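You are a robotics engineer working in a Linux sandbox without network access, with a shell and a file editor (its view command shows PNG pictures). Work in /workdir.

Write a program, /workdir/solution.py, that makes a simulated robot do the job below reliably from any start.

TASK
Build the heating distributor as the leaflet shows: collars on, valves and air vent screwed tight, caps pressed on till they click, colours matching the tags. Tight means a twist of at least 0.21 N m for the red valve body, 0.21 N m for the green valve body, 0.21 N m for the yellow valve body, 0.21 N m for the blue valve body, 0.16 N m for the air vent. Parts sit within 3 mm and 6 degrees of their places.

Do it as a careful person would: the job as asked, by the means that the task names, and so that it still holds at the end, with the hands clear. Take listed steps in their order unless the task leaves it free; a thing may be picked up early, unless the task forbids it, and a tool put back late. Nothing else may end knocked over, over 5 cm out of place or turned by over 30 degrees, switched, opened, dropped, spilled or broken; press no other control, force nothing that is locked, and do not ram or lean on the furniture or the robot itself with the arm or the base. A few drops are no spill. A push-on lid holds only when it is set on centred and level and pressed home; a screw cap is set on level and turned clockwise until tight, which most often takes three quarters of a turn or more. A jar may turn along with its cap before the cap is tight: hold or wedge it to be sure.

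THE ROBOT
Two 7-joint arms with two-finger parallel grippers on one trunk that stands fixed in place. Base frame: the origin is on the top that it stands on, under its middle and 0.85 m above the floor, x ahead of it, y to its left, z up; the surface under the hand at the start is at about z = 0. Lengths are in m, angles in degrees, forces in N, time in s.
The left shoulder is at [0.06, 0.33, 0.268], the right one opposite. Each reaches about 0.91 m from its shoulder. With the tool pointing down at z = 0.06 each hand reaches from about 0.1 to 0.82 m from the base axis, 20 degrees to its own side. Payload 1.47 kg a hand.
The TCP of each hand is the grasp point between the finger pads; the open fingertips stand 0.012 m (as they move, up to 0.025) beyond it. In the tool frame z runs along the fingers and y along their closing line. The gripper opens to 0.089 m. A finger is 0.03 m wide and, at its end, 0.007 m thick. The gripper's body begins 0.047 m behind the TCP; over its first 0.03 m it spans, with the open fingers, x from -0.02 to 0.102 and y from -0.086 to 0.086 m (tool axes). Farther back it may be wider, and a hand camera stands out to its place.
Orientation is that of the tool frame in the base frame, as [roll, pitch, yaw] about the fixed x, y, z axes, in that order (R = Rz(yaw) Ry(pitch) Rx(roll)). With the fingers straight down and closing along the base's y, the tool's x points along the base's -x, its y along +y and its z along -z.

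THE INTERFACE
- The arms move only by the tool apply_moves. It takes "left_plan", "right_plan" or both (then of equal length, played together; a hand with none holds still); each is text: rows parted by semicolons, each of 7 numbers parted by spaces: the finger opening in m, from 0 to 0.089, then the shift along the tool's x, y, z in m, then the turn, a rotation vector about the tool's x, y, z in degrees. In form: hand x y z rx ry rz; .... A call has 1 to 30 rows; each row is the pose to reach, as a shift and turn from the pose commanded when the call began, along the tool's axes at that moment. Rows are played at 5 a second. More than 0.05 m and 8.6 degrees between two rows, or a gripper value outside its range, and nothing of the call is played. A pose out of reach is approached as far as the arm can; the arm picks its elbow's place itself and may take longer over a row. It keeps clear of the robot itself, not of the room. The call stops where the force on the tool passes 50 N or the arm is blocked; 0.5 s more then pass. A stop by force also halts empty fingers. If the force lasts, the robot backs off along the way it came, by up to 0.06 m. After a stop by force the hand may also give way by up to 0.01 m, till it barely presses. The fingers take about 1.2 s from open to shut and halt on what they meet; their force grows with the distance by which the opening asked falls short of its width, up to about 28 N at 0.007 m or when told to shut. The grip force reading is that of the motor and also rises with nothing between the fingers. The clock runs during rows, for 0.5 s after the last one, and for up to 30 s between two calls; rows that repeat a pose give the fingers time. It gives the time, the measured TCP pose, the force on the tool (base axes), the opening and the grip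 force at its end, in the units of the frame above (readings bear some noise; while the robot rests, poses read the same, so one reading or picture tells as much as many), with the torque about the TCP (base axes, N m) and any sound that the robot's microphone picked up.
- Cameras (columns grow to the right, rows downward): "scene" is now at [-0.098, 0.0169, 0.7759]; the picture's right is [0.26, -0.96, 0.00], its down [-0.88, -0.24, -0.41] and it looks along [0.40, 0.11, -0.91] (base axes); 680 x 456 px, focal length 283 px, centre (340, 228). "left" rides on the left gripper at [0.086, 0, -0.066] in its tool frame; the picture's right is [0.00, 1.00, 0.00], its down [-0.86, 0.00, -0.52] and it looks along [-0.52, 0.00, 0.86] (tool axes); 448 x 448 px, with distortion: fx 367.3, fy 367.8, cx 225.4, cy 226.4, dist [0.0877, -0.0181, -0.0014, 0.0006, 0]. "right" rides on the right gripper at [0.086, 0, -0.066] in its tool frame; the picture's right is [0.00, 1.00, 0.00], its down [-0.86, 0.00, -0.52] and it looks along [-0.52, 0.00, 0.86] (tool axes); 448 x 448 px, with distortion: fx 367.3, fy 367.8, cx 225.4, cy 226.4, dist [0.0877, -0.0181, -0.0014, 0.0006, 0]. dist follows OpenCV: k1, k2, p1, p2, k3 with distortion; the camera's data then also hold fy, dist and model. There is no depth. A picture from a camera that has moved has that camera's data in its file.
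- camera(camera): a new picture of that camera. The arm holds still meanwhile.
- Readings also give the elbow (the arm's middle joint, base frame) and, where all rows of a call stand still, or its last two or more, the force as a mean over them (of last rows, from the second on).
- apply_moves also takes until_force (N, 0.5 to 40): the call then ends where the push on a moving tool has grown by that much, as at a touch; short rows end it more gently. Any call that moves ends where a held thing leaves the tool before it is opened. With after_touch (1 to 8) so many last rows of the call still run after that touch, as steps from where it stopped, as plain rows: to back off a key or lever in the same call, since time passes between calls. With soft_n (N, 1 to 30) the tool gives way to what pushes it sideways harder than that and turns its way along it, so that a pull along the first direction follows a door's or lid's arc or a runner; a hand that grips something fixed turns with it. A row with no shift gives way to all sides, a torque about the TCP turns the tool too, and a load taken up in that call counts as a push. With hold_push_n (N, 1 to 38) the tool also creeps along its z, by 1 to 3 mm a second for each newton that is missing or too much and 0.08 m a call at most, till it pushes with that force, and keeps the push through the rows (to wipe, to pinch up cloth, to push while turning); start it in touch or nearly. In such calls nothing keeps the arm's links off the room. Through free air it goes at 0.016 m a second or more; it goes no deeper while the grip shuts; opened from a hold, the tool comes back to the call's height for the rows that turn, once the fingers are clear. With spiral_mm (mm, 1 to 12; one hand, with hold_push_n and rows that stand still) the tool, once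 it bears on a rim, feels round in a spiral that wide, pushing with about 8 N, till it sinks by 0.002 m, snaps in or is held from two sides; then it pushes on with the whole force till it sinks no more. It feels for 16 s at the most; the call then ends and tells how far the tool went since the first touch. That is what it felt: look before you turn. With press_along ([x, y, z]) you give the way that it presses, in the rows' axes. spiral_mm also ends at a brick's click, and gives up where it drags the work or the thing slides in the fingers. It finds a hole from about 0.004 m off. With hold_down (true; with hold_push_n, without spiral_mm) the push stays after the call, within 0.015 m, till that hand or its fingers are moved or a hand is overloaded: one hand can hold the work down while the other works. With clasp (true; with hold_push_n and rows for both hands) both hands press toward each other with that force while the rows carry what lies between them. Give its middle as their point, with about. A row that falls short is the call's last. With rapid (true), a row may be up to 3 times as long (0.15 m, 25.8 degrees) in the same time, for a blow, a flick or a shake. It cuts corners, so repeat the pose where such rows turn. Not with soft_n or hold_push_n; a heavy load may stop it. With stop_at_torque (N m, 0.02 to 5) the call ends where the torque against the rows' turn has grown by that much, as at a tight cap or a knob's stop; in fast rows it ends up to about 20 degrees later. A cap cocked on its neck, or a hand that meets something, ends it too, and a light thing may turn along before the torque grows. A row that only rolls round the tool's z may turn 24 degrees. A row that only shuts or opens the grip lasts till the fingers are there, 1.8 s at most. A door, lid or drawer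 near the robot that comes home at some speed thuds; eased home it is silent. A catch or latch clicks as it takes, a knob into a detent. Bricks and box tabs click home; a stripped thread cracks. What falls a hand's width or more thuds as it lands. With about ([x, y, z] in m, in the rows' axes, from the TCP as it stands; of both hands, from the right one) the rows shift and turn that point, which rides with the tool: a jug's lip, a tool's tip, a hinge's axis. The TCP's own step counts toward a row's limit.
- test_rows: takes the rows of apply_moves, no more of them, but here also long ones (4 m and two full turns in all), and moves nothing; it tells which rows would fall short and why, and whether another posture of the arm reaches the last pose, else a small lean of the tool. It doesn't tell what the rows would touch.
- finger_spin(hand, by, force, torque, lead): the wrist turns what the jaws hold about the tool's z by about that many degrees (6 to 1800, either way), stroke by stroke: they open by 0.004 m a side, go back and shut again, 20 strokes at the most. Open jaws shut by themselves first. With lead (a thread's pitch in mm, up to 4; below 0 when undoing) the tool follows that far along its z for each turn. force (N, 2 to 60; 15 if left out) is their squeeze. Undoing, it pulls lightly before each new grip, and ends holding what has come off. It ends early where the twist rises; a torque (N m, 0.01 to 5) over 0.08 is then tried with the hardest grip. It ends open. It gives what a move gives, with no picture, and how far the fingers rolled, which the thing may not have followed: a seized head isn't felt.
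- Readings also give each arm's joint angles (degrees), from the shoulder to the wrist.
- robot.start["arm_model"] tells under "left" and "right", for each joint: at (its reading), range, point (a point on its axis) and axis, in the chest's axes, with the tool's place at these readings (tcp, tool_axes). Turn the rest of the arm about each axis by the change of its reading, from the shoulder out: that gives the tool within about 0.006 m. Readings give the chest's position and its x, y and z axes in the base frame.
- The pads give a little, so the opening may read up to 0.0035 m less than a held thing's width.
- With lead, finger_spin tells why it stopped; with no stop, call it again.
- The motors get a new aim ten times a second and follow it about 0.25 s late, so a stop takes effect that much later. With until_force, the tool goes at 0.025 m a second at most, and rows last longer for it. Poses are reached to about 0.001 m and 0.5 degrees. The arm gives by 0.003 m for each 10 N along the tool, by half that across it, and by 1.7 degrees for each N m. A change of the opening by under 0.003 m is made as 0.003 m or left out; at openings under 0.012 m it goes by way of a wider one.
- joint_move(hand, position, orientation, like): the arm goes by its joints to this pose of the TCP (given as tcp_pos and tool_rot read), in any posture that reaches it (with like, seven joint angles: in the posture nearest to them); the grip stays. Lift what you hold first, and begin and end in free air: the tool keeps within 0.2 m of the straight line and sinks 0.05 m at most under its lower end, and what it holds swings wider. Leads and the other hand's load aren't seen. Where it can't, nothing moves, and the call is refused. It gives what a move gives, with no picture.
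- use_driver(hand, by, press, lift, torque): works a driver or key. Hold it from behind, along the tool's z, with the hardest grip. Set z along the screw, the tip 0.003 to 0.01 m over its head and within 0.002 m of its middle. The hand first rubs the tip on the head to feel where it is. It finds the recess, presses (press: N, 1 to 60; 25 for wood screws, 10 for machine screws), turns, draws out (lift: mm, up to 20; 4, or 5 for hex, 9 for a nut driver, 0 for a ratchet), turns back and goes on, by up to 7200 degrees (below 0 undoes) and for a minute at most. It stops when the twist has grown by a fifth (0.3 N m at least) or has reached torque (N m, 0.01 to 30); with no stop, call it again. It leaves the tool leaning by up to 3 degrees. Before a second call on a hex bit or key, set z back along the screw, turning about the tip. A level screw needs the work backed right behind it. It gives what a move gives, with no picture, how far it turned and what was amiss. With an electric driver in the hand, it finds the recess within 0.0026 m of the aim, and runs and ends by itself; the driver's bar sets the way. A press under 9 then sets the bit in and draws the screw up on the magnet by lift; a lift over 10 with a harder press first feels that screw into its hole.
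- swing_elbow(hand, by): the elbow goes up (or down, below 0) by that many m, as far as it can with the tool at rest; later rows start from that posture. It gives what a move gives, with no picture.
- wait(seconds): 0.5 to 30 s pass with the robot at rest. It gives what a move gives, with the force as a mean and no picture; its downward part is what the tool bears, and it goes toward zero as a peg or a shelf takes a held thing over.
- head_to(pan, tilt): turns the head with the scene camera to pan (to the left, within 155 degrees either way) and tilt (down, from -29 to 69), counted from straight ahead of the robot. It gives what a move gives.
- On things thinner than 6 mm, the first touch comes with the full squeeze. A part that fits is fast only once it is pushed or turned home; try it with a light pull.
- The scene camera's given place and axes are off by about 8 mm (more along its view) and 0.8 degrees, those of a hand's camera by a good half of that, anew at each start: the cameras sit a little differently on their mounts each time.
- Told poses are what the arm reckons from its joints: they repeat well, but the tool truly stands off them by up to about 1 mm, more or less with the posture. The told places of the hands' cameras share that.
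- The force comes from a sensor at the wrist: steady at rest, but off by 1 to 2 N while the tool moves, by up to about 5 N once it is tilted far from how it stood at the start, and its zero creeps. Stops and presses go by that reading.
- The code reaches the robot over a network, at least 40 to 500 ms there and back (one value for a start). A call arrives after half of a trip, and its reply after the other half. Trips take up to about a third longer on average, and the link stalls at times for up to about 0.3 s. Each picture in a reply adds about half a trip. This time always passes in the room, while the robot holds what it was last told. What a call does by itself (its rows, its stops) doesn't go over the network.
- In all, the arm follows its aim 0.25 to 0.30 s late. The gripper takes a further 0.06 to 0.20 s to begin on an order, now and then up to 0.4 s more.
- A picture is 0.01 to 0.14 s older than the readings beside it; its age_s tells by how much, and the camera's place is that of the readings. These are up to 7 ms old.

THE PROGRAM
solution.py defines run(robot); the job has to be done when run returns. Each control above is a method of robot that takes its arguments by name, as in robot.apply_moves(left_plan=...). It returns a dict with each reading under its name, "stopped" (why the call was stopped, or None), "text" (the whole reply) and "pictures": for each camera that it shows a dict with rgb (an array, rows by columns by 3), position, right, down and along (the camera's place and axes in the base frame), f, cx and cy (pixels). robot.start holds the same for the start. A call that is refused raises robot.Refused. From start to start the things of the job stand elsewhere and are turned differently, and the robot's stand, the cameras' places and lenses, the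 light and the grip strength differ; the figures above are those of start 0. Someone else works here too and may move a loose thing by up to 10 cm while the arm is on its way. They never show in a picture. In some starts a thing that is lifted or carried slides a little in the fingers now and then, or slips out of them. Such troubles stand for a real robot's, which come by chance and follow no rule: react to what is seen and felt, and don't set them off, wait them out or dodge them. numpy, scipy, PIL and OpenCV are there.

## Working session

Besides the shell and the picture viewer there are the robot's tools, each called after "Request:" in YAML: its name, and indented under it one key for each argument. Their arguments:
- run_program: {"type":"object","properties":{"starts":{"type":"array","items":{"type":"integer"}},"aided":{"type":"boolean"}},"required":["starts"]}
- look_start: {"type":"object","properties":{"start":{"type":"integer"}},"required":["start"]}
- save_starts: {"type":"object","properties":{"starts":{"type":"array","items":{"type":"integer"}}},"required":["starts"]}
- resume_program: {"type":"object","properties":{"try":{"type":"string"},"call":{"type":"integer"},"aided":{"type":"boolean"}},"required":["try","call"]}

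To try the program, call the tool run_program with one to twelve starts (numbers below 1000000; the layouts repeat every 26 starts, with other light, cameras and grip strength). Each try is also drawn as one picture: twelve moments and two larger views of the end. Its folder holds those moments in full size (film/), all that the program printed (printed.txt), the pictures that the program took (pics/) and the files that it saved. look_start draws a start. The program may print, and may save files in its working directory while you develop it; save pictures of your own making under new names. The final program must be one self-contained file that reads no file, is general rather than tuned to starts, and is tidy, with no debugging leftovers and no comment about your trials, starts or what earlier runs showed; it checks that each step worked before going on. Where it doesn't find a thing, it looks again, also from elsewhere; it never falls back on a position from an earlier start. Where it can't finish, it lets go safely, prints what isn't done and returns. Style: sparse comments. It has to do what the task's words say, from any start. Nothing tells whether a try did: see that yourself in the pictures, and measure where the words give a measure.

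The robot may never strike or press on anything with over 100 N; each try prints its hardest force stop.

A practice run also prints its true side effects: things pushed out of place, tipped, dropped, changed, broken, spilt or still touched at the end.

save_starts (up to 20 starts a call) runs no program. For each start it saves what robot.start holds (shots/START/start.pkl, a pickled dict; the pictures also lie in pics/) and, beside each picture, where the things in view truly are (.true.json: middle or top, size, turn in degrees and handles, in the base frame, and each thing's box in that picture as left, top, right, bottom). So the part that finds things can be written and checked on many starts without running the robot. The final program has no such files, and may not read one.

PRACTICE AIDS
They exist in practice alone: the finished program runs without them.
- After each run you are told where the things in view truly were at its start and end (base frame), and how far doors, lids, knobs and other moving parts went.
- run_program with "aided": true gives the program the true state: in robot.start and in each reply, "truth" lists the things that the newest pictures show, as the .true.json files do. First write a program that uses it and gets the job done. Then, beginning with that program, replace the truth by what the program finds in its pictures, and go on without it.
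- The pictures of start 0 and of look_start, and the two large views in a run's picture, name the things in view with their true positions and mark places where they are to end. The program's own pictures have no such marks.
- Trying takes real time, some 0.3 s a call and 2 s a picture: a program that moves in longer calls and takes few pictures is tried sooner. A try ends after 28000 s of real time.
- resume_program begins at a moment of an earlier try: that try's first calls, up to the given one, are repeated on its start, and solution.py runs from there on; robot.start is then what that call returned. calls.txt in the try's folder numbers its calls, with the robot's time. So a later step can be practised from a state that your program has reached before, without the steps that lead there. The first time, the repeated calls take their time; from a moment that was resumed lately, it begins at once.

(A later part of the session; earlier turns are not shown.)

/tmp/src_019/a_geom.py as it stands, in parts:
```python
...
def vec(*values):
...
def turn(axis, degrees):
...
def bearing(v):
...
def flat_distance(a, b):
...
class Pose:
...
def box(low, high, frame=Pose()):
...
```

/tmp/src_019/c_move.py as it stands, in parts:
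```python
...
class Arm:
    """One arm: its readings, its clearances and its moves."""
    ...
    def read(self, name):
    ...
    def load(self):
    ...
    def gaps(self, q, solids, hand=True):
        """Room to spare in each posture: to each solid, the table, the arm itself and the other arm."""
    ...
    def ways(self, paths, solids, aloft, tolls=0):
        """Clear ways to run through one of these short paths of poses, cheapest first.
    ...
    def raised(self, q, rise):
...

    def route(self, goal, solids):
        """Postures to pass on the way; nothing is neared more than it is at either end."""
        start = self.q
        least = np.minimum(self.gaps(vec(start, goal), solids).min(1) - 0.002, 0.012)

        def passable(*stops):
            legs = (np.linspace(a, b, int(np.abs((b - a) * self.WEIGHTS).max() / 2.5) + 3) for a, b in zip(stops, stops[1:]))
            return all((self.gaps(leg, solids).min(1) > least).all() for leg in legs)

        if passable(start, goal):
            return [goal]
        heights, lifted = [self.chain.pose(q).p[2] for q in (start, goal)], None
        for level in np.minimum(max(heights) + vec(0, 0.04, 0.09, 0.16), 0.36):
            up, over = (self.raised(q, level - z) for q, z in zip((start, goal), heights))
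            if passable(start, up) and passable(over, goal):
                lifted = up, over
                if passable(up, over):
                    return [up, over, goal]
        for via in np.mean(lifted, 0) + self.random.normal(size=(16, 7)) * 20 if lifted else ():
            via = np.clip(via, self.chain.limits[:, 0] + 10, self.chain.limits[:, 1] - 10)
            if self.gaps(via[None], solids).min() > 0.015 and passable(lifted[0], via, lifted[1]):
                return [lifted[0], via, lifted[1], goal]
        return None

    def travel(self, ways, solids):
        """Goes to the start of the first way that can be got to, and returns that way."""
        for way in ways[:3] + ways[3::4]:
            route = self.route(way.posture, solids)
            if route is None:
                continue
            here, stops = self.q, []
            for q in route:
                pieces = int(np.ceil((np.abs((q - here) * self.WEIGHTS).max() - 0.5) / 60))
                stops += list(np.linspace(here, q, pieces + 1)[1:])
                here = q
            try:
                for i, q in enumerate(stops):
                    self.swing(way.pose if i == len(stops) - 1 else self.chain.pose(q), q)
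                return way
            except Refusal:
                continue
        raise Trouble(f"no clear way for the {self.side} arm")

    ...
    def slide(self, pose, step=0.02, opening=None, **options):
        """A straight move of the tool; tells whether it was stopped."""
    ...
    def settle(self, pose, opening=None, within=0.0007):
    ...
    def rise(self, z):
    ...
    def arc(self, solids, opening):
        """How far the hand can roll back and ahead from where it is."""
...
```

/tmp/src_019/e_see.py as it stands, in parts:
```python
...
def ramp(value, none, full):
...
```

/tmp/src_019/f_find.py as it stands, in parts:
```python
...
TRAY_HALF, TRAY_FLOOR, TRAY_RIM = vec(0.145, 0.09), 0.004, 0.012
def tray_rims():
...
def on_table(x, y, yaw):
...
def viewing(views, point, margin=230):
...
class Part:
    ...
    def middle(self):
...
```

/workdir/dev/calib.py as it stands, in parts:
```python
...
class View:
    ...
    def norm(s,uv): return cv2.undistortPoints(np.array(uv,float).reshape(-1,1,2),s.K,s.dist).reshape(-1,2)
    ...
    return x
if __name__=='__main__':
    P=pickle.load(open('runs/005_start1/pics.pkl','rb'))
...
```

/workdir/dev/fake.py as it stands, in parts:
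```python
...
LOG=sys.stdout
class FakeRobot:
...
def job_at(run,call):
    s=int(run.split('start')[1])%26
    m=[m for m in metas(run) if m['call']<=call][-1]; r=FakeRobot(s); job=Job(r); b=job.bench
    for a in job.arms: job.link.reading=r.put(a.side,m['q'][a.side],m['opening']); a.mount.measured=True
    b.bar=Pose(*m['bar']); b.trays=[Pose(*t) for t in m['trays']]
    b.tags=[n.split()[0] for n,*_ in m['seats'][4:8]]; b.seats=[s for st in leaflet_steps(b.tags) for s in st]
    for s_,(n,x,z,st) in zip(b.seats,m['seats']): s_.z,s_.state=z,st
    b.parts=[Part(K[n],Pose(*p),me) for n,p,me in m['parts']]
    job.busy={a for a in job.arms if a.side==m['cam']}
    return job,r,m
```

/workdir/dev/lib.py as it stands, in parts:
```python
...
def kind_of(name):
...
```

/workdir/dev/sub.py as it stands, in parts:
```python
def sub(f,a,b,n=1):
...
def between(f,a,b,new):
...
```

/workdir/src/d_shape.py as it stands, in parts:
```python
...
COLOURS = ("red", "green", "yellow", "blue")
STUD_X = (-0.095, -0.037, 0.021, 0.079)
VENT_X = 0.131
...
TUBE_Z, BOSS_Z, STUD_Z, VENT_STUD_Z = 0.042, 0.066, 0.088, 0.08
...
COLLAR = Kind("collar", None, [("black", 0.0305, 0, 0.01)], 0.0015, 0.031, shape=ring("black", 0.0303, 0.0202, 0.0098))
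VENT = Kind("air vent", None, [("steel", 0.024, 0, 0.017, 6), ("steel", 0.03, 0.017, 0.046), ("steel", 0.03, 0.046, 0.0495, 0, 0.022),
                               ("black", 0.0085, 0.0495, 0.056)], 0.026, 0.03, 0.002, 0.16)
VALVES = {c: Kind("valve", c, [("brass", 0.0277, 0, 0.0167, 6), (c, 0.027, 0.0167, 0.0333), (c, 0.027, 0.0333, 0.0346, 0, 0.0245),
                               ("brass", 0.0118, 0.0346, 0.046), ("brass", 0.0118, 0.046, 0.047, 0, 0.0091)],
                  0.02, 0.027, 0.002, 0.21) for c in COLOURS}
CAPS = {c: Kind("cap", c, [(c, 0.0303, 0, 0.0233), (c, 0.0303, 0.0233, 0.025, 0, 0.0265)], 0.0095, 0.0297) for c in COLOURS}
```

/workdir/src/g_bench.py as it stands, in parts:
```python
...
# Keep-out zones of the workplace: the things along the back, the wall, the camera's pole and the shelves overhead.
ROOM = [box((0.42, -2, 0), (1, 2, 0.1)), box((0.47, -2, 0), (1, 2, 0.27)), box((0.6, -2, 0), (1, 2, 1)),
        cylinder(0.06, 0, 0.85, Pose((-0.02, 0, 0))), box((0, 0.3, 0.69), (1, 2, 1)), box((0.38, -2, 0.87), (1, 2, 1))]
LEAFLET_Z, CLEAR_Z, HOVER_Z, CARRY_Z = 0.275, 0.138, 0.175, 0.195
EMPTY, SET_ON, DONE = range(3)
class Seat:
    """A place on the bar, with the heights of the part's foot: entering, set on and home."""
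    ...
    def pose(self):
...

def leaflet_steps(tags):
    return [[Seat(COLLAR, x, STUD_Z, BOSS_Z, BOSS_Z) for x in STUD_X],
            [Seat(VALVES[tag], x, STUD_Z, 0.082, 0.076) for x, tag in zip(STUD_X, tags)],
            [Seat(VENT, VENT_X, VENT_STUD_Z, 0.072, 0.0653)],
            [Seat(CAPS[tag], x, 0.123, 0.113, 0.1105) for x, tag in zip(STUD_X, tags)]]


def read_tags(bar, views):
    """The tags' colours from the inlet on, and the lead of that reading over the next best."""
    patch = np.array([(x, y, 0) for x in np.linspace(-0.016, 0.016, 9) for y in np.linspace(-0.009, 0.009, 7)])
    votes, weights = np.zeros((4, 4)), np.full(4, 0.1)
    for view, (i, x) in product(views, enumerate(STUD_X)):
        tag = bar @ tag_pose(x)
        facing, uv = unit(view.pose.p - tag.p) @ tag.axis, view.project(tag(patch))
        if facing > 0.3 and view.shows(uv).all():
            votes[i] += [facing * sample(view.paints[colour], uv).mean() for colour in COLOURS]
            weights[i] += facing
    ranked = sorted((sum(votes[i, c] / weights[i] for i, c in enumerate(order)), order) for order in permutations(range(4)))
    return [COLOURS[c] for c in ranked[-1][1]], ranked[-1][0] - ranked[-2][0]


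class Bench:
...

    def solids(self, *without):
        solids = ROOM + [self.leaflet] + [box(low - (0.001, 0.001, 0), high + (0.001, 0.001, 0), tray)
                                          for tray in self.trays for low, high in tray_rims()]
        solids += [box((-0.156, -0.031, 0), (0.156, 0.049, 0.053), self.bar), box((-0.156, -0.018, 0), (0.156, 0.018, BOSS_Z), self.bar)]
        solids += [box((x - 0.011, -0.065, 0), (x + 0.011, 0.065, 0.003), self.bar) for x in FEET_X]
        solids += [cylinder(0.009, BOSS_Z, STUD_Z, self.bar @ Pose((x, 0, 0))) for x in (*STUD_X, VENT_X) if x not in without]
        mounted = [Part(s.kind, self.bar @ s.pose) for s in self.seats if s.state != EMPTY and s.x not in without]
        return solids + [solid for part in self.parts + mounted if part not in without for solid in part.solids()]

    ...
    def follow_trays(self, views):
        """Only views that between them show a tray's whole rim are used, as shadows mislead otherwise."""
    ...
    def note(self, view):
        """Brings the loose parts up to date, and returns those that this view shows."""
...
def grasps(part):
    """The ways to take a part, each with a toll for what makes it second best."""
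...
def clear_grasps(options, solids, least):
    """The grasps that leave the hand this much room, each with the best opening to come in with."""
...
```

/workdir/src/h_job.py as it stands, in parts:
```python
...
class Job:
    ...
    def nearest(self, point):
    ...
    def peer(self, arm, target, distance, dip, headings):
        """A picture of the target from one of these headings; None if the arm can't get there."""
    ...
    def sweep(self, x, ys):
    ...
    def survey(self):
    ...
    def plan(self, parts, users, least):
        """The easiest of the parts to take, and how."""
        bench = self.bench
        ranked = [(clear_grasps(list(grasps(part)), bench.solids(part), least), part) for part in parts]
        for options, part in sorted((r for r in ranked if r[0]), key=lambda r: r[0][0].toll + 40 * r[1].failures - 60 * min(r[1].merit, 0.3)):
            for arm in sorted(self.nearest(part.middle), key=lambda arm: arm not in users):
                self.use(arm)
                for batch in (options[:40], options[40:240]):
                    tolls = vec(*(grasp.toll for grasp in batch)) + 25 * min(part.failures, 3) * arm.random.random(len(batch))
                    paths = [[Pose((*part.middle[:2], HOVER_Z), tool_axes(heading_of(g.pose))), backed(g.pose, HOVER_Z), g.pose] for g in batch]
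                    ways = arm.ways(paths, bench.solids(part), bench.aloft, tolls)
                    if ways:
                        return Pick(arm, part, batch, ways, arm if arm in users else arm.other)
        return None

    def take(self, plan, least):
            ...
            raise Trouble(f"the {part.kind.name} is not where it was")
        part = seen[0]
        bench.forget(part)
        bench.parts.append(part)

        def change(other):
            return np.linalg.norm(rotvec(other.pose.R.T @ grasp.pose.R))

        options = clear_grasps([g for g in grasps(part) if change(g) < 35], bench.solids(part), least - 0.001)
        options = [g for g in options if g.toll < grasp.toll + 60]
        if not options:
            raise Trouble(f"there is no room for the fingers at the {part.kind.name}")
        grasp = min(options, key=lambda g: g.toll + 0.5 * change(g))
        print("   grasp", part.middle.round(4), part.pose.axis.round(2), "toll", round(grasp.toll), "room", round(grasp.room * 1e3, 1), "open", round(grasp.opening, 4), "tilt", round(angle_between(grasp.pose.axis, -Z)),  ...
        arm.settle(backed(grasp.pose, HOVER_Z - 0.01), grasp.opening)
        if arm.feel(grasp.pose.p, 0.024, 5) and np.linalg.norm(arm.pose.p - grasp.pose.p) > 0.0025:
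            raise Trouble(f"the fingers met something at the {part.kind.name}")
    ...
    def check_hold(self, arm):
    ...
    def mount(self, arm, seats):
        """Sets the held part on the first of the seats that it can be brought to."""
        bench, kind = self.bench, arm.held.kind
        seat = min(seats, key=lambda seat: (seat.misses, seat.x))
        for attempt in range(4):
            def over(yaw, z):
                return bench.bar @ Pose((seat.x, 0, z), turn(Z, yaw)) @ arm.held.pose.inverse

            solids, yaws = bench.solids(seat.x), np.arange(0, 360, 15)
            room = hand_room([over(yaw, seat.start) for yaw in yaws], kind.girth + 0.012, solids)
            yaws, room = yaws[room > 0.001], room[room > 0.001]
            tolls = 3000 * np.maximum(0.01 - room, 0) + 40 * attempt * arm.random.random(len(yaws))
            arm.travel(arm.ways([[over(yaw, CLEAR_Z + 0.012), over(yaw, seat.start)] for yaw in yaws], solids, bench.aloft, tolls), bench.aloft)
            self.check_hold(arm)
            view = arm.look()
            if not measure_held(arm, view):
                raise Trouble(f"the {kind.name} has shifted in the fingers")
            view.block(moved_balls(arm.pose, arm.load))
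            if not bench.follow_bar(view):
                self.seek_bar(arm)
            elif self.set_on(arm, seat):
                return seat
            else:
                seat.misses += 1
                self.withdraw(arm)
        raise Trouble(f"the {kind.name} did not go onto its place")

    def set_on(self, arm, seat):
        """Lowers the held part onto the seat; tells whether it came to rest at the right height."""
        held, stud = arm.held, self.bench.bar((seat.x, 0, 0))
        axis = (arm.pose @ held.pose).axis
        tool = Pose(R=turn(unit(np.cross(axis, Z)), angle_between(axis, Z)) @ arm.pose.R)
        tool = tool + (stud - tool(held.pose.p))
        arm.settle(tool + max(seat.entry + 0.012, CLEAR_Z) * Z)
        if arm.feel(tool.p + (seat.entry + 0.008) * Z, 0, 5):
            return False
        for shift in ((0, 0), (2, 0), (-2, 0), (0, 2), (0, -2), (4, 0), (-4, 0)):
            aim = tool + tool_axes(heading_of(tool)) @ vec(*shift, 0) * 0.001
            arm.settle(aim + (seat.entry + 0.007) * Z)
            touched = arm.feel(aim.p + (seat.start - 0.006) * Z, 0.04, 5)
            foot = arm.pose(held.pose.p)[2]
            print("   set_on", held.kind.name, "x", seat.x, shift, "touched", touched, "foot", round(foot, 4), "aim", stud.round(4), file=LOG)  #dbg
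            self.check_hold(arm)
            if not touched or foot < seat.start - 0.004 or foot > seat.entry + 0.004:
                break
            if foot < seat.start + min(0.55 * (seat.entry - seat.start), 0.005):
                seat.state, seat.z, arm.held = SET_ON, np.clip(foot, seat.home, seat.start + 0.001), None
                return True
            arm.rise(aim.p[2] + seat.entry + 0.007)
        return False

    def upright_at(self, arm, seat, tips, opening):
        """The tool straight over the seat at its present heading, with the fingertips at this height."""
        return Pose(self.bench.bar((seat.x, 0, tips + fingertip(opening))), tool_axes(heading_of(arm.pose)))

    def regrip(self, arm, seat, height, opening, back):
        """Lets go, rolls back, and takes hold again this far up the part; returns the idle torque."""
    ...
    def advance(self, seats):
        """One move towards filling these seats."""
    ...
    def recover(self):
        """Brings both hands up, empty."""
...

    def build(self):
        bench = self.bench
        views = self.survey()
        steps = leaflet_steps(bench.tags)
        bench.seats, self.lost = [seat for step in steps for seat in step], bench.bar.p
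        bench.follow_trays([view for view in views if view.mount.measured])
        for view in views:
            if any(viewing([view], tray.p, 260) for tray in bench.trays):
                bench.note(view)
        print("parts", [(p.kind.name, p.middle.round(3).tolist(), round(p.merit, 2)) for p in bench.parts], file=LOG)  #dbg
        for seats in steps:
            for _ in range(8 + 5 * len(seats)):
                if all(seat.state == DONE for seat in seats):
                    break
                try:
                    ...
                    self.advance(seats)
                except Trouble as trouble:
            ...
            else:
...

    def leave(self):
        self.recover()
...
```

```bash
cd /workdir; grep -E "^t |hover|grasp|held|put|bar \[|set_on" runs/020_start39/log.txt | awk '/hover red valve/{p=1} p' | grep -vE "set_on.*\((-?[24], 0|0, -?2)\)" | cut -c1-150 | head -70; python3 dev/raw.py 020_start39 174 182 60
```

```text
   hover red valve [(0.88, [0.1, 0.8, 0.0])]
   grasp [0.3183 0.6756 0.0179] [ 0.81 -0.58  0.  ] toll 118 room 5.1 open 0.0463 tilt 0 False
   put 0 at [0.27  0.676 0.018] tool z [-0.  0. -1.] cost 3
t 519.7 call 303 [2, 2, 2, 2, 0, 2, 2, 2, 0, 0, 0, 0, 0]
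   hover red valve [(0.56, [0.2, 0.6, -0.1])]
   grasp [0.27   0.6773 0.0179] [ 0.55 -0.83  0.  ] toll 0 room 7.0 open 0.0463 tilt 35 True
   put 90 at [0.245 0.726 0.027] tool z [-0.45  0.68 -0.57] cost 15
t 562.4 call 320 [2, 2, 2, 2, 0, 2, 2, 2, 0, 0, 0, 0, 0]
   hover red valve [(0.49, [0.1, -0.1, 0.0])]
   grasp [0.2451 0.7263 0.0286] [-0. -0.  1.] toll 0 room 7.0 open 0.041 tilt 0 False
   held red valve [(0.84, [0.6, 0.3, 0.2, -0.5, 0.8]), (0.84, [0.5, 0.3, 0.4, -0.7, 0.7])] 
   bar [0.77 0.44 0.49] moved [-0.3  0.3]
   set_on red valve x -0.095 (0, 0) touched True foot 0.0874 aim [0.3049 0.4432 0.    ]
   held red valve [(0.78, [-0.2, -0.4, 0.0, 0.2, 0.4]), (0.78, [-0.8, -0.3, 0.7, 0.9, 0.5])] 
   bar [0.78 0.43 0.49] moved [ 0.2 -0. ]
   set_on red valve x -0.095 (0, 0) touched True foot 0.087 aim [0.3049 0.4429 0.    ]
   bar [0.74 0.49 0.48] moved [-0.2 -0.3]
t 676.9 call 400 [2, 2, 2, 2, 2, 2, 2, 2, 0, 0, 0, 0, 0]
   hover air vent [(0.31, [0.5, 0.2, 0.0])]
   grasp [0.3218 0.1019 0.019 ] [-0.14  0.99  0.  ] toll 118 room 4.9 open 0.04 tilt 0 False
   put 0 at [0.245 0.001 0.019] tool z [-0.  0. -1.] cost 13
t 713.7 call 417 [2, 2, 2, 2, 2, 2, 2, 2, 0, 0, 0, 0, 0]
   hover air vent [(0.46, [-4.2, 1.6, -0.2])]
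   grasp [0.2413 0.0028 0.019 ] [ 0.2   0.98 -0.  ] toll 6 room 7.0 open 0.044 tilt 29 True
   put 90 at [0.245 0.701 0.032] tool z [ 0.87 -0.03 -0.49] cost 53
t 758.2 call 436 [2, 2, 2, 2, 2, 2, 2, 2, 0, 0, 0, 0, 0]
   hover air vent [(0.48, [0.9, 0.3, -0.8])]
   grasp [0.2457 0.7013 0.032 ] [0. 0. 1.] toll 0 room 7.0 open 0.044 tilt 0 False
   held air vent [(0.62, [-1.0, -1.1, 0.5, -2.8, -3.5]), (0.67, [-1.5, -1.0, 0.6, -4.4, -2.7])] SLIP
   bar [0.81 0.35 0.25] moved [ 0.1 -0.1]
   set_on air vent x 0.131 (0, 0) touched True foot 0.073 aim [0.3461 0.2208 0.    ]
   bar [0.72 0.35 0.35] moved [-0.7  0.4]
t 848.0 call 497 [2, 2, 2, 2, 2, 2, 2, 2, 2, 0, 0, 0, 0]
   hover green cap [(0.48, [-0.4, 0.5, 0.0])]
   grasp [ 0.3262 -0.0083  0.0165] [0. 0. 1.] toll 0 room 7.0 open 0.0437 tilt 0 False
   held green cap [(0.86, [-0.8, -1.1, 0.1, 0.4, -0.0]), (0.88, [-1.1, -1.1, 0.5, 1.1, -0.0])] 
   bar [0.76 0.62 0.57] moved [-0.3  0.2]
   set_on green cap x -0.037 (0, 0) touched True foot 0.1112 aim [0.3154 0.3869 0.    ]
   bar [0.76 0.51 0.49] moved [ 0.3 -0.1]
t 888.3 call 522 [2, 2, 2, 2, 2, 2, 2, 2, 2, 0, 2, 0, 0]
   hover yellow cap [(0.38, [0.5, -0.1, -0.0])]
   grasp [0.2713 0.0815 0.0165] [0. 0. 1.] toll 0 room 7.0 open 0.0437 tilt 0 False
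   held yellow cap [(0.85, [0.6, -0.6, 0.3, 0.5, 0.0]), (0.86, [-0.0, -0.6, 1.0, 1.1, 0.0])] 
   bar [0.73 0.44 0.62] moved [-0.  -0.5]
   set_on yellow cap x 0.021 (0, 0) touched True foot 0.1111 aim [0.3256 0.3296 0.    ]
   bar [0.74 0.36 0.58] moved [-0.1  0.6]
t 926.5 call 544 [2, 2, 2, 2, 2, 2, 2, 2, 2, 0, 2, 2, 0]
   bar [0.74 0.36 0.4 ] moved [ 0.9 -0.8]
   hover red cap [(0.23, [0.1, -0.2, -0.0])]
   grasp [0.2276 0.1288 0.0165] [0. 0. 1.] toll 31 room 6.8 open 0.0437 tilt 12 False
   held red cap [(0.91, [0.6, -1.2, 0.3, 0.3, -0.0]), (0.9, [0.3, -1.2, 0.7, 0.7, -0.0])] 
   bar [0.7  0.39 0.31] moved [-0.9  1. ]
   set_on red cap x -0.095 (0, 0) touched True foot 0.1111 aim [0.305  0.4439 0.    ]
   bar [0.72 0.44 0.49] moved [-0.2 -0.2]
t 963.5 call 567 [2, 2, 2, 2, 2, 2, 2, 2, 2, 2, 2, 2, 0]
   hover blue cap [(0.21, [0.4, -0.9, 0.0])]
   grasp [ 0.2692 -0.1021  0.0165] [0. 0. 1.] toll 30 room 7.0 open 0.0437 tilt 12 False
   held blue cap [(0.85, [-0.1, 0.0, 0.2, 0.3, 0.0]), (0.85, [-0.4, 0.0, 0.6, 0.7, 0.0])] 
   bar [0.7  0.35 0.41] moved [0.3 0.1]
   set_on blue cap x 0.079 (0, 0) touched True foot 0.1212 aim [0.3367 0.2727 0.    ]
   held blue cap [(0.96, [-0.9, -0.7, 0.1, 0.0, 0.0]), (0.96, [-1.2, -0.7, 0.5, 0.1, 0.0])] 
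   bar [0.7  0.44 0.44] moved [ 0.2 -0.7]
   set_on blue cap x 0.079 (0, 0) touched True foot 0.1206 aim [0.3362 0.2724 0.    ]
   bar [0.71 0.49 0.43] moved [-0.3  0.2]
174 joint hand=left  | t292.0 p(313.0,735.8,174.8) yaw-19.8 F[0.3,0.1,0.1] T[-0.02,0.04,0.01] w40.3 J7 -80.6 
175 camer camera=left  | t292.0 p(313.0,735.8,174.8) yaw-19.8 F[0.3,0.1,0.1] T[-0.02,0.04,0.01] w40.3 J7 -80.6 
176 apply l 1r o41 d(-0.3,-1.4,9.8) r(0,-0,0.2)  | t295.9 p(313.3,738.4,165.5) yaw-20.4 F[0.3,0.0,-0.1] T[0.0,0.04,0.01] w40.3 J7 -81.9 
177 apply l 1r o41 d(0.2,0.8,0.3) r(0,-0,-0.4)  | t296.7 p(313.0,737.1,165.5) yaw-19.9 F[0.4,0.0,-0.1] T[-0.01,0.06,0.01] w40.3 J7 -81.3 
178 apply l 16r o41 d(-0.1,-0.1,116.5) r(0,0,0.0) until_for=5  | t303.3 p(312.2,737.7,48.8) yaw-19.8 F[0.3,0.1,0.3] T[-0.01,0.06,0.01] w40.3 J7 -88.9 
179 apply l 1r o0 d(0.0,0.0,0.0) r(0,0,0.0)  | t304.7 p(312.2,737.7,48.7) yaw-19.8 F[0.0,0.2,0.2] T[-0.04,0.01,0.01] w0.0 J7 -88.9 
180 apply l 1r o12 d(0.0,0.0,0.0) r(0,0,0.0)  | t305.9 p(312.2,737.7,48.7) yaw-19.8 F[0.0,0.2,-0.2] T[-0.03,0.01,0.01] w11.8 J7 -88.9 
181 apply l 3r o12 d(-0.0,0.0,-41.3) r(0,0,0.0)  | t307.1 p(312.4,738.2,90.3) yaw-19.8 F[0.1,0.1,0.1] T[0.0,0.01,0.01] w11.8 J7 -85.8 
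182 apply l 4r o12 d(0.1,0.0,-84.7) r(0,0,0.0)  | t308.5 p(312.7,737.3,173.9) yaw-19.8 F[0.2,0.2,-0.1] T[-0.03,0.03,0.0] w11.8 J7 -80.8 
```

```bash
cd /workdir; python3 dev/raw.py 020_start39 574 630 0 | cut -c1-150
```

```text
574 apply l 1r o44 d(0.1,-0.6,0.5) r(0,0,0.0)  | t974.2 p(289.1,-78.6,164.8) yaw50.1 F[0.3,0.4,-0.1] T[-0.05,0.09,0.01] w44.0 J7 97.8 
575 apply l 16r o44 d(-0.9,-0.2,126.5) r(0,0,0.0) until_for=5  | t981.3 p(271.1,-99.2,41.8) yaw50.1 F[0.7,0.2,-0.1] T[-0.03,0.16,0.0] w44.0 J7 103.1 
576 apply l 1r o0 d(0.0,0.0,0.0) r(0,0,0.0)  | t982.7 p(270.9,-99.1,41.5) yaw50.1 F[0.2,0.4,-0.2] T[-0.07,0.09,0.02] w29.6 J7 103.1 
577 apply l 3r o0 d(0.0,0.0,-49.5) r(0,0,0.0)  | t983.9 p(278.1,-91.0,90.0) yaw50.1 F[0.5,0.4,-0.4] T[-0.06,0.14,0.0] w29.6 J7 100.6 
578 apply l 5r o0 d(-21.3,0.0,-102.8) r(0,0,0.0)  | t985.5 p(278.1,-90.3,194.6) yaw50.1 F[0.5,0.3,-0.4] T[-0.05,0.12,0.01] w29.6 J7 100.3 
579 joint hand=left  | t987.3 p(338.2,276.3,187.6) yaw60.4 F[0.6,0.0,-0.2] T[0.0,0.14,0.0] w29.6 J7 60.1 
580 camer camera=left  | t987.3 p(338.2,276.3,187.6) yaw60.4 F[0.6,0.0,-0.2] T[0.0,0.14,0.0] w29.6 J7 60.1 
581 apply l 1r o0 d(2.1,0.5,11.7) r(-0,-0,0.0)  | t989.2 p(338.2,275.3,175.6) yaw60.2 F[0.4,0.5,-0.2] T[-0.08,0.1,0.0] w29.6 J7 59.2 
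582 apply l 2r o0 d(2.0,-0.1,6.6) r(0,0,0.0) until_for=5  | t990.3 p(338.6,275.4,168.7) yaw60.2 F[0.7,0.1,0.0] T[-0.01,0.17,0.0] w29.6 J7 58.9 
583 apply l 1r o0 d(0.5,-0.3,0.9) r(0,-0,-0.2)  | t991.1 p(338.3,276.5,167.5) yaw60.8 F[0.6,0.1,0.1] T[-0.01,0.14,0.0] w29.6 J7 59.0 
584 apply l 1r o0 d(-0.4,0.3,-0.0) r(0,0,0.4)  | t991.9 p(338.8,275.2,167.8) yaw60.3 F[0.8,0.4,-0.3] T[-0.07,0.18,-0.01] w29.6 J7 59.3 
585 apply l 1r o0 d(0.2,-0.4,0.0) r(-0,-0,-0.1)  | t992.6 p(338.5,276.4,167.7) yaw60.3 F[0.7,0.0,-0.3] T[0.0,0.17,-0.01] w29.6 J7 58.6 
586 apply l 12r o0 d(4.4,0.2,22.6) r(0,0,0.0) until_for=5  | t994.5 p(338.5,276.1,158.9) yaw60.3 F[0.4,0.2,-0.5] T[-0.03,0.16,0.0] w29.6 J7 58.2 
587 apply l 1r o0 d(-1.9,0.0,-8.6) r(0,0,0.0)  | t995.3 p(338.3,276.1,168.2) yaw60.3 F[0.6,0.0,-0.2] T[-0.01,0.15,-0.01] w29.6 J7 58.6 
588 apply l 1r o0 d(1.9,0.3,0.1) r(0,0,-0.1)  | t996.1 p(340.3,276.8,167.0) yaw60.3 F[0.4,0.3,-0.5] T[-0.07,0.14,0.0] w29.6 J7 59.0 
589 apply l 1r o0 d(0.1,-0.7,-0.5) r(-0,-0,-0.1)  | t996.9 p(339.8,278.1,168.3) yaw60.3 F[0.5,0.0,0.0] T[0.0,0.12,-0.01] w29.6 J7 58.3 
590 apply l 1r o0 d(-0.3,-0.0,0.5) r(0,0,-0.1)  | t997.6 p(338.6,277.2,166.8) yaw60.3 F[0.4,0.1,-0.4] T[-0.03,0.12,0.0] w29.6 J7 58.8 
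591 apply l 12r o0 d(5.3,0.7,21.5) r(0,0,0.0) until_for=5  | t999.5 p(339.5,277.7,160.3) yaw60.4 F[0.2,0.0,0.7] T[-0.01,0.1,0.01] w29.6 J7 58.4 
592 apply l 1r o0 d(-1.5,-0.1,-7.2) r(0,0,0.0)  | t1000.3 p(339.3,277.8,167.9) yaw60.4 F[0.8,0.2,-0.6] T[-0.05,0.17,-0.01] w29.6 J7 58.7 
593 apply l 1r o0 d(-4.0,0.3,1.1) r(-0,0,0.0)  | t1001.1 p(337.2,273.5,167.6) yaw60.2 F[0.5,0.2,-0.5] T[-0.03,0.14,0.0] w29.6 J7 59.0 
594 apply l 12r o0 d(5.3,-0.2,22.3) r(0,0,0.0) until_for=5  | t1002.9 p(338.1,274.1,160.4) yaw60.2 F[0.4,0.1,0.5] T[0.0,0.18,0.0] w29.6 J7 58.7 
595 apply l 1r o0 d(-1.5,0.0,-7.1) r(0,0,0.0)  | t1003.7 p(337.6,273.9,167.5) yaw60.2 F[0.6,0.2,-0.2] T[-0.04,0.14,-0.01] w29.6 J7 58.9 
596 apply l 1r o0 d(2.0,1.8,-0.6) r(0,-0,-0.2)  | t1004.5 p(340.2,275.2,167.6) yaw60.8 F[0.6,0.3,-0.3] T[-0.05,0.15,0.01] w29.6 J7 58.9 
597 apply l 12r o0 d(4.5,0.1,22.5) r(0,0,0.0) until_for=5  | t1006.4 p(340.2,275.3,160.4) yaw60.7 F[0.3,0.2,0.2] T[-0.04,0.16,0.01] w29.6 J7 58.6 
598 apply l 1r o0 d(-1.6,0.0,-7.1) r(0,0,0.0)  | t1007.2 p(339.9,275.1,167.3) yaw60.7 F[0.5,0.1,-0.5] T[-0.02,0.14,0.0] w29.6 J7 58.9 
599 apply l 1r o0 d(-0.2,-3.6,-0.4) r(0,0,0.3)  | t1008.0 p(336.9,275.7,168.2) yaw60.3 F[0.6,-0.1,-0.5] T[0.0,0.15,-0.01] w29.6 J7 59.1 
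600 apply l 1r o0 d(0.6,-0.5,0.2) r(-0,-0,-0.1)  | t1008.8 p(336.9,276.8,167.3) yaw60.3 F[0.7,0.2,-0.5] T[-0.05,0.16,0.0] w29.6 J7 58.8 
601 apply l 12r o0 d(4.6,-0.0,22.1) r(0,0,0.0) until_for=5  | t1011.0 p(337.5,276.3,156.1) yaw60.2 F[1.3,-0.5,-0.7] T[-0.03,0.06,0.01] w29.6 J7 58.1 
602 apply l 1r o0 d(-2.4,0.0,-11.3) r(0,0,0.0)  | t1011.8 p(336.5,277.4,168.4) yaw60.3 F[0.7,0.2,-0.4] T[-0.05,0.17,-0.01] w29.6 J7 58.5 
603 apply l 1r o0 d(3.7,2.5,-0.0) r(0,0,-0.1)  | t1012.6 p(340.4,279.3,167.1) yaw60.3 F[0.5,0.0,-0.3] T[0.0,0.14,0.01] w29.6 J7 58.1 
604 apply l 12r o0 d(4.7,-0.0,21.9) r(0,0,0.0) until_for=5  | t1014.4 p(341.0,279.0,160.4) yaw60.2 F[0.2,0.2,0.3] T[-0.02,0.13,0.01] w29.6 J7 57.8 
605 apply l 1r o0 d(-1.5,0.0,-7.1) r(0,0,0.0)  | t1015.2 p(340.9,278.8,167.9) yaw60.2 F[0.7,0.2,0.0] T[-0.04,0.15,0.0] w29.6 J7 58.1 
606 apply l 1r o0 d(-7.6,-0.6,1.8) r(0,-0,-0.2)  | t1016.0 p(336.3,272.3,167.5) yaw60.4 F[0.8,0.1,-0.3] T[-0.02,0.17,0.0] w29.6 J7 59.2 
607 apply l 12r o0 d(4.9,0.4,22.3) r(0,0,0.0) until_for=5  | t1017.9 p(336.0,272.7,160.5) yaw60.4 F[0.5,0.0,0.3] T[0.0,0.16,0.0] w29.6 J7 58.9 
608 apply l 1r o0 d(-1.5,-0.1,-7.0) r(0,0,0.0)  | t1018.6 p(336.4,272.0,167.7) yaw60.4 F[0.2,0.2,-0.3] T[-0.04,0.09,0.01] w29.6 J7 59.3 
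609 apply l 2r o0 d(-5.7,-0.2,-26.7) r(0,0,0.0)  | t1019.6 p(336.2,272.6,194.9) yaw60.4 F[0.7,0.2,-0.5] T[-0.04,0.16,0.0] w29.6 J7 60.2 
610 joint hand=left  | t1020.8 p(336.1,272.9,234.6) yaw60.4 F[0.3,0.0,-0.4] T[-0.02,0.11,0.01] w29.6 J7 61.3 
611 joint hand=left  | t1023.0 p(339.9,270.9,234.7) yaw-29.2 F[0.2,-0.3,-0.7] T[0.06,0.1,0.02] w29.6 J7 -12.0 
612 joint hand=left  | t1024.0 p(340.5,271.2,187.7) yaw-29.2 F[0.2,0.0,-0.5] T[0.02,0.08,0.01] w29.6 J7 -11.7 
613 camer camera=left  | t1024.0 p(340.5,271.2,187.7) yaw-29.2 F[0.2,0.0,-0.5] T[0.02,0.08,0.01] w29.6 J7 -11.7 
614 apply l 1r o0 d(2.7,1.8,11.8) r(-0,0,0.0)  | t1025.9 p(338.8,269.4,175.1) yaw-29.7 F[0.6,0.2,-0.5] T[-0.01,0.14,0.03] w29.6 J7 -12.1 
615 apply l 1r o0 d(0.4,-0.4,-0.4) r(0,-0,-0.4)  | t1026.7 p(339.9,268.6,176.0) yaw-29.2 F[0.2,0.0,-0.6] T[0.01,0.08,0.02] w29.6 J7 -11.3 
616 apply l 1r o0 d(-0.3,-0.5,0.3) r(-0,0,0.0)  | t1027.5 p(340.2,270.1,176.1) yaw-29.2 F[0.7,0.0,-0.5] T[0.0,0.16,0.03] w29.6 J7 -11.9 
617 apply l 2r o0 d(1.5,0.6,7.4) r(0,0,0.0) until_for=5  | t1028.5 p(338.8,269.7,167.7) yaw-29.2 F[0.4,0.0,-0.5] T[0.02,0.1,0.02] w29.6 J7 -11.7 
618 apply l 1r o0 d(0.9,-0.4,-0.1) r(0,0,0.0)  | t1029.3 p(340.4,269.3,167.9) yaw-29.2 F[0.9,0.0,-0.3] T[0.02,0.17,0.04] w29.6 J7 -11.7 
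619 apply l 1r o0 d(-0.4,0.0,0.3) r(0,-0,0.0)  | t1030.1 p(340.2,269.8,167.7) yaw-29.1 F[0.6,0.0,-0.4] T[0.02,0.13,0.02] w29.6 J7 -11.4 
620 apply l 12r o0 d(4.5,0.5,22.7) r(0,0,0.0) until_for=5  | t1032.1 p(339.9,269.7,158.2) yaw-29.1 F[0.3,0.0,-0.6] T[0.02,0.1,0.02] w29.6 J7 -11.3 
621 apply l 1r o0 d(-2.0,-0.0,-9.2) r(0,0,0.0)  | t1032.9 p(339.9,269.6,167.7) yaw-29.1 F[0.4,0.1,-0.6] T[0.0,0.11,0.02] w29.6 J7 -11.4 
622 apply l 1r o0 d(1.9,0.1,-0.3) r(-0,0,0.1)  | t1033.7 p(341.9,268.3,167.6) yaw-29.1 F[0.3,-0.3,-0.5] T[0.06,0.1,0.01] w29.6 J7 -11.3 
623 apply l 12r o0 d(4.3,-0.0,22.6) r(0,0,0.0) until_for=5  | t1035.6 p(341.8,268.3,160.2) yaw-29.1 F[0.1,0.2,0.5] T[-0.03,0.1,0.03] w29.6 J7 -11.3 
624 apply l 1r o0 d(-1.6,-0.0,-7.2) r(0,0,0.0)  | t1036.4 p(341.2,268.6,167.3) yaw-29.1 F[0.3,-0.1,-0.6] T[0.03,0.09,0.01] w29.6 J7 -11.4 
625 apply l 1r o0 d(-3.7,-0.2,0.5) r(-0,0,0.1)  | t1037.2 p(338.0,270.5,167.3) yaw-29.2 F[0.1,0.2,-0.2] T[-0.02,0.06,0.01] w29.6 J7 -11.8 
626 apply l 12r o0 d(4.6,-0.1,22.2) r(0,0,0.0) until_for=5  | t1040.2 p(338.8,270.1,148.9) yaw-29.2 F[1.4,0.1,0.4] T[-0.04,0.04,0.02] w29.6 J7 -11.7 
627 apply l 1r o42 d(0.0,0.0,0.0) r(0,0,0.0)  | t1041.3 p(338.5,271.3,148.8) yaw-29.3 F[0.2,0.1,-0.2] T[0.0,0.06,0.02] w41.4 J7 -12.2 
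628 apply l 2r o42 d(-6.1,0.2,-29.1) r(0,0,0.0)  | t1042.3 p(338.3,270.8,178.7) yaw-29.3 F[0.2,0.1,-0.4] T[0.0,0.09,0.02] w41.4 J7 -12.3 
629 apply l 2r o42 d(-1.7,-0.4,4.6) r(0,12,-0.1)  | t1043.3 p(336.0,271.8,174.5) yaw-29.3 F[0.1,0.2,-0.3] T[-0.01,0.06,0.0] w41.4 J7 -13.7 
630 apply l 1r o0 d(0.0,0.0,0.0) r(0,0,0.0)  | t1044.7 p(335.9,272.3,174.4) yaw-29.3 F[0.4,0.1,-0.1] T[0.01,0.09,0.01] w0.0 J7 -13.8 
```

```bash
cd /workdir; python3 - <<'EOF'
import json,glob
for s in range(26):
    T={}
    for f in glob.glob(f'/workdir/shots/{s}/pics/*.true.json'):
        d=json.load(open(f)); d=d if isinstance(d,list) else d.get('things',d)
        for t in d: T[(t['name'],tuple(t['centre']))]=t
    g=lambda w:[(t['centre'][:2],round(t.get('yaw',0))) for (n,c),t in T.items() if w in n]
    print(s,'bar',g('distributor'),'grey',g('grey tray'),'blue',g('blue tray'),'leaf',g('leaflet'),'knob',g('stove knob'))
EOF
```

```text
0 bar [([0.233, 0.108], -160)] grey [] blue [] leaf [] knob [([0.435, -0.02], 0)]
1 bar [([0.262, 0.067], 48)] grey [] blue [] leaf [] knob [([0.435, -0.12], 0)]
2 bar [([0.295, -0.17], -92)] grey [] blue [] leaf [] knob []
3 bar [([0.262, 0.03], 13)] grey [] blue [] leaf [] knob [([0.435, -0.12], 0)]
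4 bar [([0.237, 0.043], 62)] grey [] blue [] leaf [] knob [([0.435, -0.12], 0)]
5 bar [([0.224, 0.055], 128)] grey [] blue [] leaf [] knob []
6 bar [([0.226, 0.045], 44)] grey [] blue [] leaf [] knob []
7 bar [([0.248, 0.022], -32)] grey [] blue [] leaf [] knob []
8 bar [([0.206, 0.032], 88)] grey [] blue [] leaf [] knob []
9 bar [([0.239, -0.02], 111)] grey [] blue [] leaf [] knob []
10 bar [([0.234, 0.121], 167)] grey [] blue [] leaf [] knob [([0.435, -0.02], 0)]
11 bar [([0.27, -0.02], -50)] grey [] blue [] leaf [] knob [([0.435, -0.22], 0)]
12 bar [([0.271, 0.075], -1)] grey [] blue [] leaf [] knob []
13 bar [([0.323, 0.349], -79)] grey [] blue [] leaf [] knob []
14 bar [([0.217, -0.041], 61)] grey [] blue [] leaf [] knob []
15 bar [([0.25, -0.058], -23)] grey [] blue [] leaf [] knob []
16 bar [([0.255, 0.066], 163)] grey [] blue [] leaf [] knob [([0.435, -0.07], 0)]
17 bar [([0.232, 0.116], -3)] grey [] blue [] leaf [] knob []
18 bar [([0.258, 0.04], -33)] grey [] blue [] leaf [] knob [([0.435, -0.12], 0)]
19 bar [([0.211, 0.107], -177)] grey [] blue [] leaf [] knob [([0.435, -0.02], 0)]
20 bar [([0.238, -0.153], -101)] grey [] blue [] leaf [] knob []
21 bar [([0.277, -0.036], 73)] grey [] blue [] leaf [] knob []
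22 bar [([0.251, 0.062], -34)] grey [] blue [] leaf [] knob []
23 bar [([0.242, -0.016], -19)] grey [] blue [] leaf [] knob []
24 bar [([0.267, 0.044], 131)] grey [] blue [] leaf [] knob []
25 bar [([0.352, 0.1], -92)] grey [] blue [] leaf [] knob []
```

```bash
cd /workdir; python3 - <<'EOF'
exec(open('dev/sub.py').read())
between('c_move.py','        if passable(start, goal):','    def travel(','''        if passable(start, goal):
            return [goal]
        heights, trees = [self.chain.pose(q).p[2] for q in (start, goal)], ([[start]], [[goal]])
        for level in np.minimum(max(heights) + vec(0, 0.04, 0.09, 0.16), 0.36):
            up, over = (self.raised(q, level - z) for q, z in zip((start, goal), heights))
            if passable(start, up) and passable(over, goal):
                if passable(up, over):
                    return [up, over, goal]
                trees[0].append([start, up])
                trees[1].append([goal, over])
        # Random steps grow from both ends until two of them can be joined.
        for count in range(effort):
            grown, facing = trees[count % 2], trees[1 - count % 2]
            path = grown[self.random.integers(len(grown))]
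            steps = path[-1] + (facing[0][0] - path[-1]) * self.random.uniform(-0.1, 0.5, (12, 1)) + self.random.normal(size=(12, 7)) * 14
            steps = np.clip(steps, self.chain.limits[:, 0] + 10, self.chain.limits[:, 1] - 10)
            step = steps[np.argmax(self.gaps(steps, solids).T.clip(max=0.03).sum(1))]
            if passable(path[-1], step):
                grown.append(path + [step])
                other = min(facing, key=lambda other: np.linalg.norm((other[-1] - step) * self.WEIGHTS))
                if passable(step, other[-1]):
                    return (grown[-1] + other[::-1])[::-1 if count % 2 else 1][1:]
        return None

''')
sub('c_move.py','def route(self, goal, solids):','def route(self, goal, solids, effort):')
sub('c_move.py','''        for way in ways[:3] + ways[3::4]:
            route = self.route(way.posture, solids)
''','''        for effort, way in product((0, 40, 200), ways[:3] + ways[3:24:4]):
            route = self.route(way.posture, solids, effort)
''')
between('h_job.py','        for shift in ((0, 0), (2, 0)','    def upright_at','''        # Each miss tells where the stud is not, and a touch on its chamfer that it is near.
        spots = 0.0004 * vec(*product(range(-12, 13), range(-12, 13), [0]))
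        belief = (1 + (np.linalg.norm(spots, axis=1) / 0.0015) ** 2) ** -2.0
        for _ in range(8):
            aim = tool + spots[np.argmax(belief)]
            arm.settle(aim + (seat.entry + 0.007) * Z, within=0.001)
            touched = arm.feel(aim.p + (seat.start - 0.006) * Z, 0.04, 6)
            foot = arm.pose(held.pose.p)
            print("   set_on", held.kind.name, "x", seat.x, "aim", (1e3 * spots[np.argmax(belief)][:2]).round(1), "at", (1e3 * (foot - stud)).round(1), "touched", touched, "stud", stud.round(4), file=LOG)  #dbg
            self.check_hold(arm)
            if not touched or not seat.start - 0.004 < foot[2] < seat.entry + 0.004:
                break
            if foot[2] < seat.start + min(0.55 * (seat.entry - seat.start), 0.005):
                seat.state, seat.z, arm.held = SET_ON, np.clip(foot[2], seat.home, seat.start + 0.001), None
                return True
            off = flat_distance(spots.T, foot - stud)
            belief *= 0.02 + (ramp(off, 0.0006, 0.0014) * ramp(off, 0.003, 0.002) if foot[2] < seat.entry - 0.0007 else ramp(off, 0.001, 0.0022))
            arm.rise(aim.p[2] + seat.entry + 0.007)
        return False

''')
sub('g_bench.py','''ROOM = [box((0.42, -2, 0), (1, 2, 0.1)), box((0.47''','''ROOM = [box((0.42, -2, 0), (1, 2, 0.035)), box((0.47''')
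sub('g_bench.py','''LEAFLET_Z, CLEAR_Z''','''# Low things stand here in places only; where there is no other way, the hand feels its way in.
FRINGE = box((0.42, -2, 0), (1, 2, 0.1))
LEAFLET_Z, CLEAR_Z''')
sub('g_bench.py','''    def solids(self, *without):
        solids = ROOM + [self.leaflet] + [box(low - (0.001, 0.001, 0), high + (0.001, 0.001, 0), tray)
                                          for tray in self.trays for low, high in tray_rims()]
''','''    def solids(self, *without, fringe=True):
        solids = ROOM + [self.leaflet] + [FRINGE] * fringe
        solids += [box(low - (0.001, 0.001, 0), high + (0.001, 0.001, 0), tray) for tray in self.trays for low, high in tray_rims()]
''')
sub('h_job.py','''ranked = [(clear_grasps(list(grasps(part)), bench.solids(part), least), part) for part in parts]''','''solids = {part: bench.solids(part, fringe=least > 0) for part in parts}
        ranked = [(clear_grasps(list(grasps(part)), solids[part], least), part) for part in parts]''')
sub('h_job.py','ways = arm.ways(paths, bench.solids(part), bench.aloft, tolls)','ways = arm.ways(paths, solids[part], bench.aloft, tolls)')
sub('h_job.py','if change(g) < 35], bench.solids(part), least - 0.001)','if change(g) < 35], bench.solids(part, fringe=least > 0), least - 0.001)')
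between('h_job.py','    def build(self):','    def leave(self):','''    def take_stock(self):
        bench, views = self.bench, self.survey()
        bench.seats, self.lost = leaflet_seats(bench.tags), bench.bar.p
        bench.follow_trays([view for view in views if view.mount.measured])
        for view in views:
            if any(viewing([view], tray.p, 260) for tray in bench.trays):
                bench.note(view)
        print("parts", [(p.kind.name, p.middle.round(3).tolist(), round(p.merit, 2)) for p in bench.parts], file=LOG)  #dbg

    def build(self):
        self.take_stock()
        for sort in ("collar", "valve", "air vent", "cap"):
            seats = [seat for seat in self.bench.seats if seat.kind.sort == sort]
            for _ in range(10 + 6 * len(seats)):
                if all(seat.state == DONE for seat in seats):
                    break
                try:
                    print("t", self.link.reading["clock"], "call", CALLS[0], [s.state for s in self.bench.seats], file=LOG)  #dbg
                    self.advance(seats)
                except Trouble as trouble:
                    print(f"{trouble}; trying again")
                    print("TROUBLE", trouble, "call", CALLS[0], file=LOG)  #dbg
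                    if STOP_AT_TROUBLE(trouble): return  #dbg
                    self.recover()
            else:
                return

''')
between('g_bench.py','def leaflet_steps','def read_tags','''def leaflet_seats(tags):
    return [*(Seat(COLLAR, x, STUD_Z, BOSS_Z, BOSS_Z) for x in STUD_X),
            *(Seat(VALVES[tag], x, STUD_Z, 0.082, 0.076) for x, tag in zip(STUD_X, tags)),
            Seat(VENT, VENT_X, VENT_STUD_Z, 0.072, 0.0653),
            *(Seat(CAPS[tag], x, 0.123, 0.113, 0.1105) for x, tag in zip(STUD_X, tags))]


''')
sub('/workdir/dev/fake.py','[s for st in leaflet_steps(b.tags) for s in st]','leaflet_seats(b.tags)')
EOF
cat > dev/dry.py <<'EOF'
"""kinematic dry run: dry.py layouts... ; no vision, no physics"""
exec(open('/workdir/dev/fake.py').read())
import json,io
STOP_AT_TROUBLE=lambda t: False
def world(s,rng):
    T={}
    for f in glob.glob(f'/workdir/shots/{s}/pics/*.true.json'):
        d=json.load(open(f)); d=d if isinstance(d,list) else d.get('things',d)
        for t in d: T[(t['name'],tuple(t['centre']))]=t
    t=[t for t in T.values() if 'distributor' in t['name']][0]; bar=on_table(*t['centre'][:2],t['yaw']); parts=[]
    def make(k,c,yaw,lying): return Part(k,Pose(c,turn(Z,yaw)@turn(Y,90 if lying else 0))@Pose((0,0,-k.height/2)),0.5)
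    for t in T.values():
        k=kind_of(t['name'])
        if k: parts.append(make(k,vec(*t['centre']),t.get('yaw',0)+180*rng.integers(2),bool(k.pitch) and t['centre'][2]<0.022))
    trays=[]
    for grp in (('collar','valve'),('cap','air vent')):
        P=np.array([p.middle for p in parts if p.kind.sort in grp]); best=None
        for yaw in range(80,101,2):
            L=P@turn(Z,yaw); half=(L.max(0)-L.min(0))[:2]/2; slack=(TRAY_HALF-half).min()
            if best is None or slack>best[0]: best=(slack,Pose(turn(Z,yaw)@((L.max(0)+L.min(0))/2)*vec(1,1,0),turn(Z,yaw)))
        trays.append(best[1])
    for k,n in [(COLLAR,4),(VENT,1)]+[(k,1) for k in (*VALVES.values(),*CAPS.values())]:
        while sum(p.kind is k for p in parts)<n:
            c=trays[k.sort in('cap','air vent')](vec(*(rng.uniform(-1,1,2)*(TRAY_HALF-0.035)),0)); c[2]=0.004+(k.width/2 if k.pitch else k.height/2)
            if all(flat_distance(c,p.middle)>0.05 for p in parts): parts.append(make(k,c,rng.uniform(0,360),bool(k.pitch)))
    return bar,trays,parts
def dry(s,seed=0,change=None):
    rng=np.random.default_rng(seed); r=FakeRobot(s); job=Job(r); b=job.bench; bar,trays,parts=world(s,rng)
    tags=[COLOURS[i] for i in rng.permutation(4)]
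    class V:
        def block(self,x): pass
    for a in job.arms: a.look=lambda:V()
    def stock():
        job.sweep(0.27,(-0.5,-0.28,-0.06,0.14,0.36,0.58,0.78)); b.bar,b.trays,b.tags=bar,trays,tags
        for arm in job.nearest(job.nearest(b.bar.p)[0].chain.shoulder*-1):
            if flat_distance(arm.chain.shoulder,b.bar.p)<0.66:
                side=np.sign(arm.chain.shoulder[1]); out=bearing(b.bar.p-arm.chain.shoulder); n=0
                for h,d,dip in ((-75,0.27,75),(-15,0.23,58),(45,0.23,60),(105,0.27,80),(160,0.27,70),(15,0.32,85)):
                    if n<4: n+=bool(job.peer(arm,b.bar.p+TUBE_Z*Z,d,dip,out+side*h+vec(-15,0,15)))
                arm.mount.measured=n>=3
        b.seats,job.lost,b.parts=leaflet_seats(tags),bar.p,parts
        if change: change(job,rng)
    job.take_stock=stock; job.review=lambda v:list(b.parts); b.follow_bar=lambda v:True; b.inspect=lambda v,seat:DONE
    globals()['measure_held']=lambda a,v:True
    cur={}
    take=Job.take
    def mytake(plan,least):
        g0=Arm.grip
        def grip(o):
            if o==0: r.minw=plan.part.kind.girth; 
            g0(plan.arm,o)
        return take(job,plan,least)
    cg=clear_grasps
    for a in job.arms:
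        def feel(point,slow,force,a=a):
            a.slide(Pose(point,a.pose.R)); return False
        a.feel=feel
        def grip(o,a=a):
            if o==0:
                f=sys._getframe(1).f_locals; r.minw=f['grasp'].width if 'grasp' in f else f['seat'].kind.girth if 'seat' in f else 0
            Arm.grip(a,o)
            if o: r.minw=0
        a.grip=grip
    def set_on(arm,seat):
        tool=arm.pose; arm.slide(tool+(seat.start-tool(arm.held.pose.p)[2])*Z); seat.state,arm.held=SET_ON,None; return True
    job.set_on=set_on; arcs=[]
    def screw(arm,seat):
        job.regrip(arm,seat,seat.kind.hold+0.001,seat.kind.girth+0.009,330); a1=arm.arc(b.solids(seat.x),seat.kind.girth+0.009); seat.z=seat.home
        job.regrip(arm,seat,0.006,0.04,0); a2=arm.arc(b.solids(seat.x),0.04); arcs.append((int(a1[1]-a1[0]),int(a2[1]-a2[0]))); arm.grip(0.04)
    job.screw=screw; job.press=lambda arm,seat:None
    def search(kinds,near): raise SystemError('search')
    job.search=search
    global LOG; LOG=io.StringIO(); t0=time.process_time(); so=sys.stdout; sys.stdout=io.StringIO()
    try: job.build(); job.leave(); end='ok' if all(x.state==DONE for x in b.seats) else 'UNDONE'
    except (Trouble,SystemError) as e: end='FAIL '+str(e)
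    finally: out=sys.stdout.getvalue(); sys.stdout=so
    L=LOG.getvalue().splitlines()
    print(s,end,[a.side for a in job.arms if a.mount.measured],'cpu',round(time.process_time()-t0),'moves',r.n,'puts',sum('  put' in l for l in L),'arcs',arcs,[l[8:70] for l in L if 'TROUBLE' in l][:4],'FAKE' in out and 'REACH %d'%out.count('FAKE') or '',flush=True)
    return job,L
if __name__=='__main__':
    for s in sys.argv[1:]: dry(int(s))
EOF
export OMP_NUM_THREADS=1 OPENBLAS_NUM_THREADS=1; (timeout 550 python3 dev/dry.py 2 10 > /tmp/d0.txt 2>&1 & timeout 550 python3 dev/dry.py 12 25 > /tmp/d1.txt 2>&1; wait); cat /tmp/d0.txt /tmp/d1.txt | cut -c1-400
```

```text
2 FAIL no clear way for the left arm [] cpu 19 moves 0 puts 0 arcs [] [] 
10 ok ['left', 'right'] cpu 28 moves 298 puts 5 arcs [(320, 320), (320, 320), (320, 310), (310, 320), (320, 20)] [] REACH 6
12 FAIL search ['left', 'right'] cpu 21 moves 240 puts 8 arcs [(310, 310), (310, 310), (320, 320)] ['no clear way for the left arm call 0', 'in recover no clear way for the left arm call 0', 'in recover no clear way for the left arm call 0', 'in recover no clear way for the left arm call 0'] REACH 5
25 ok ['left', 'right'] cpu 33 moves 440 puts 19 arcs [(310, 310), (160, 160), (320, 320), (320, 320), (320, 10)] [] REACH 2
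```

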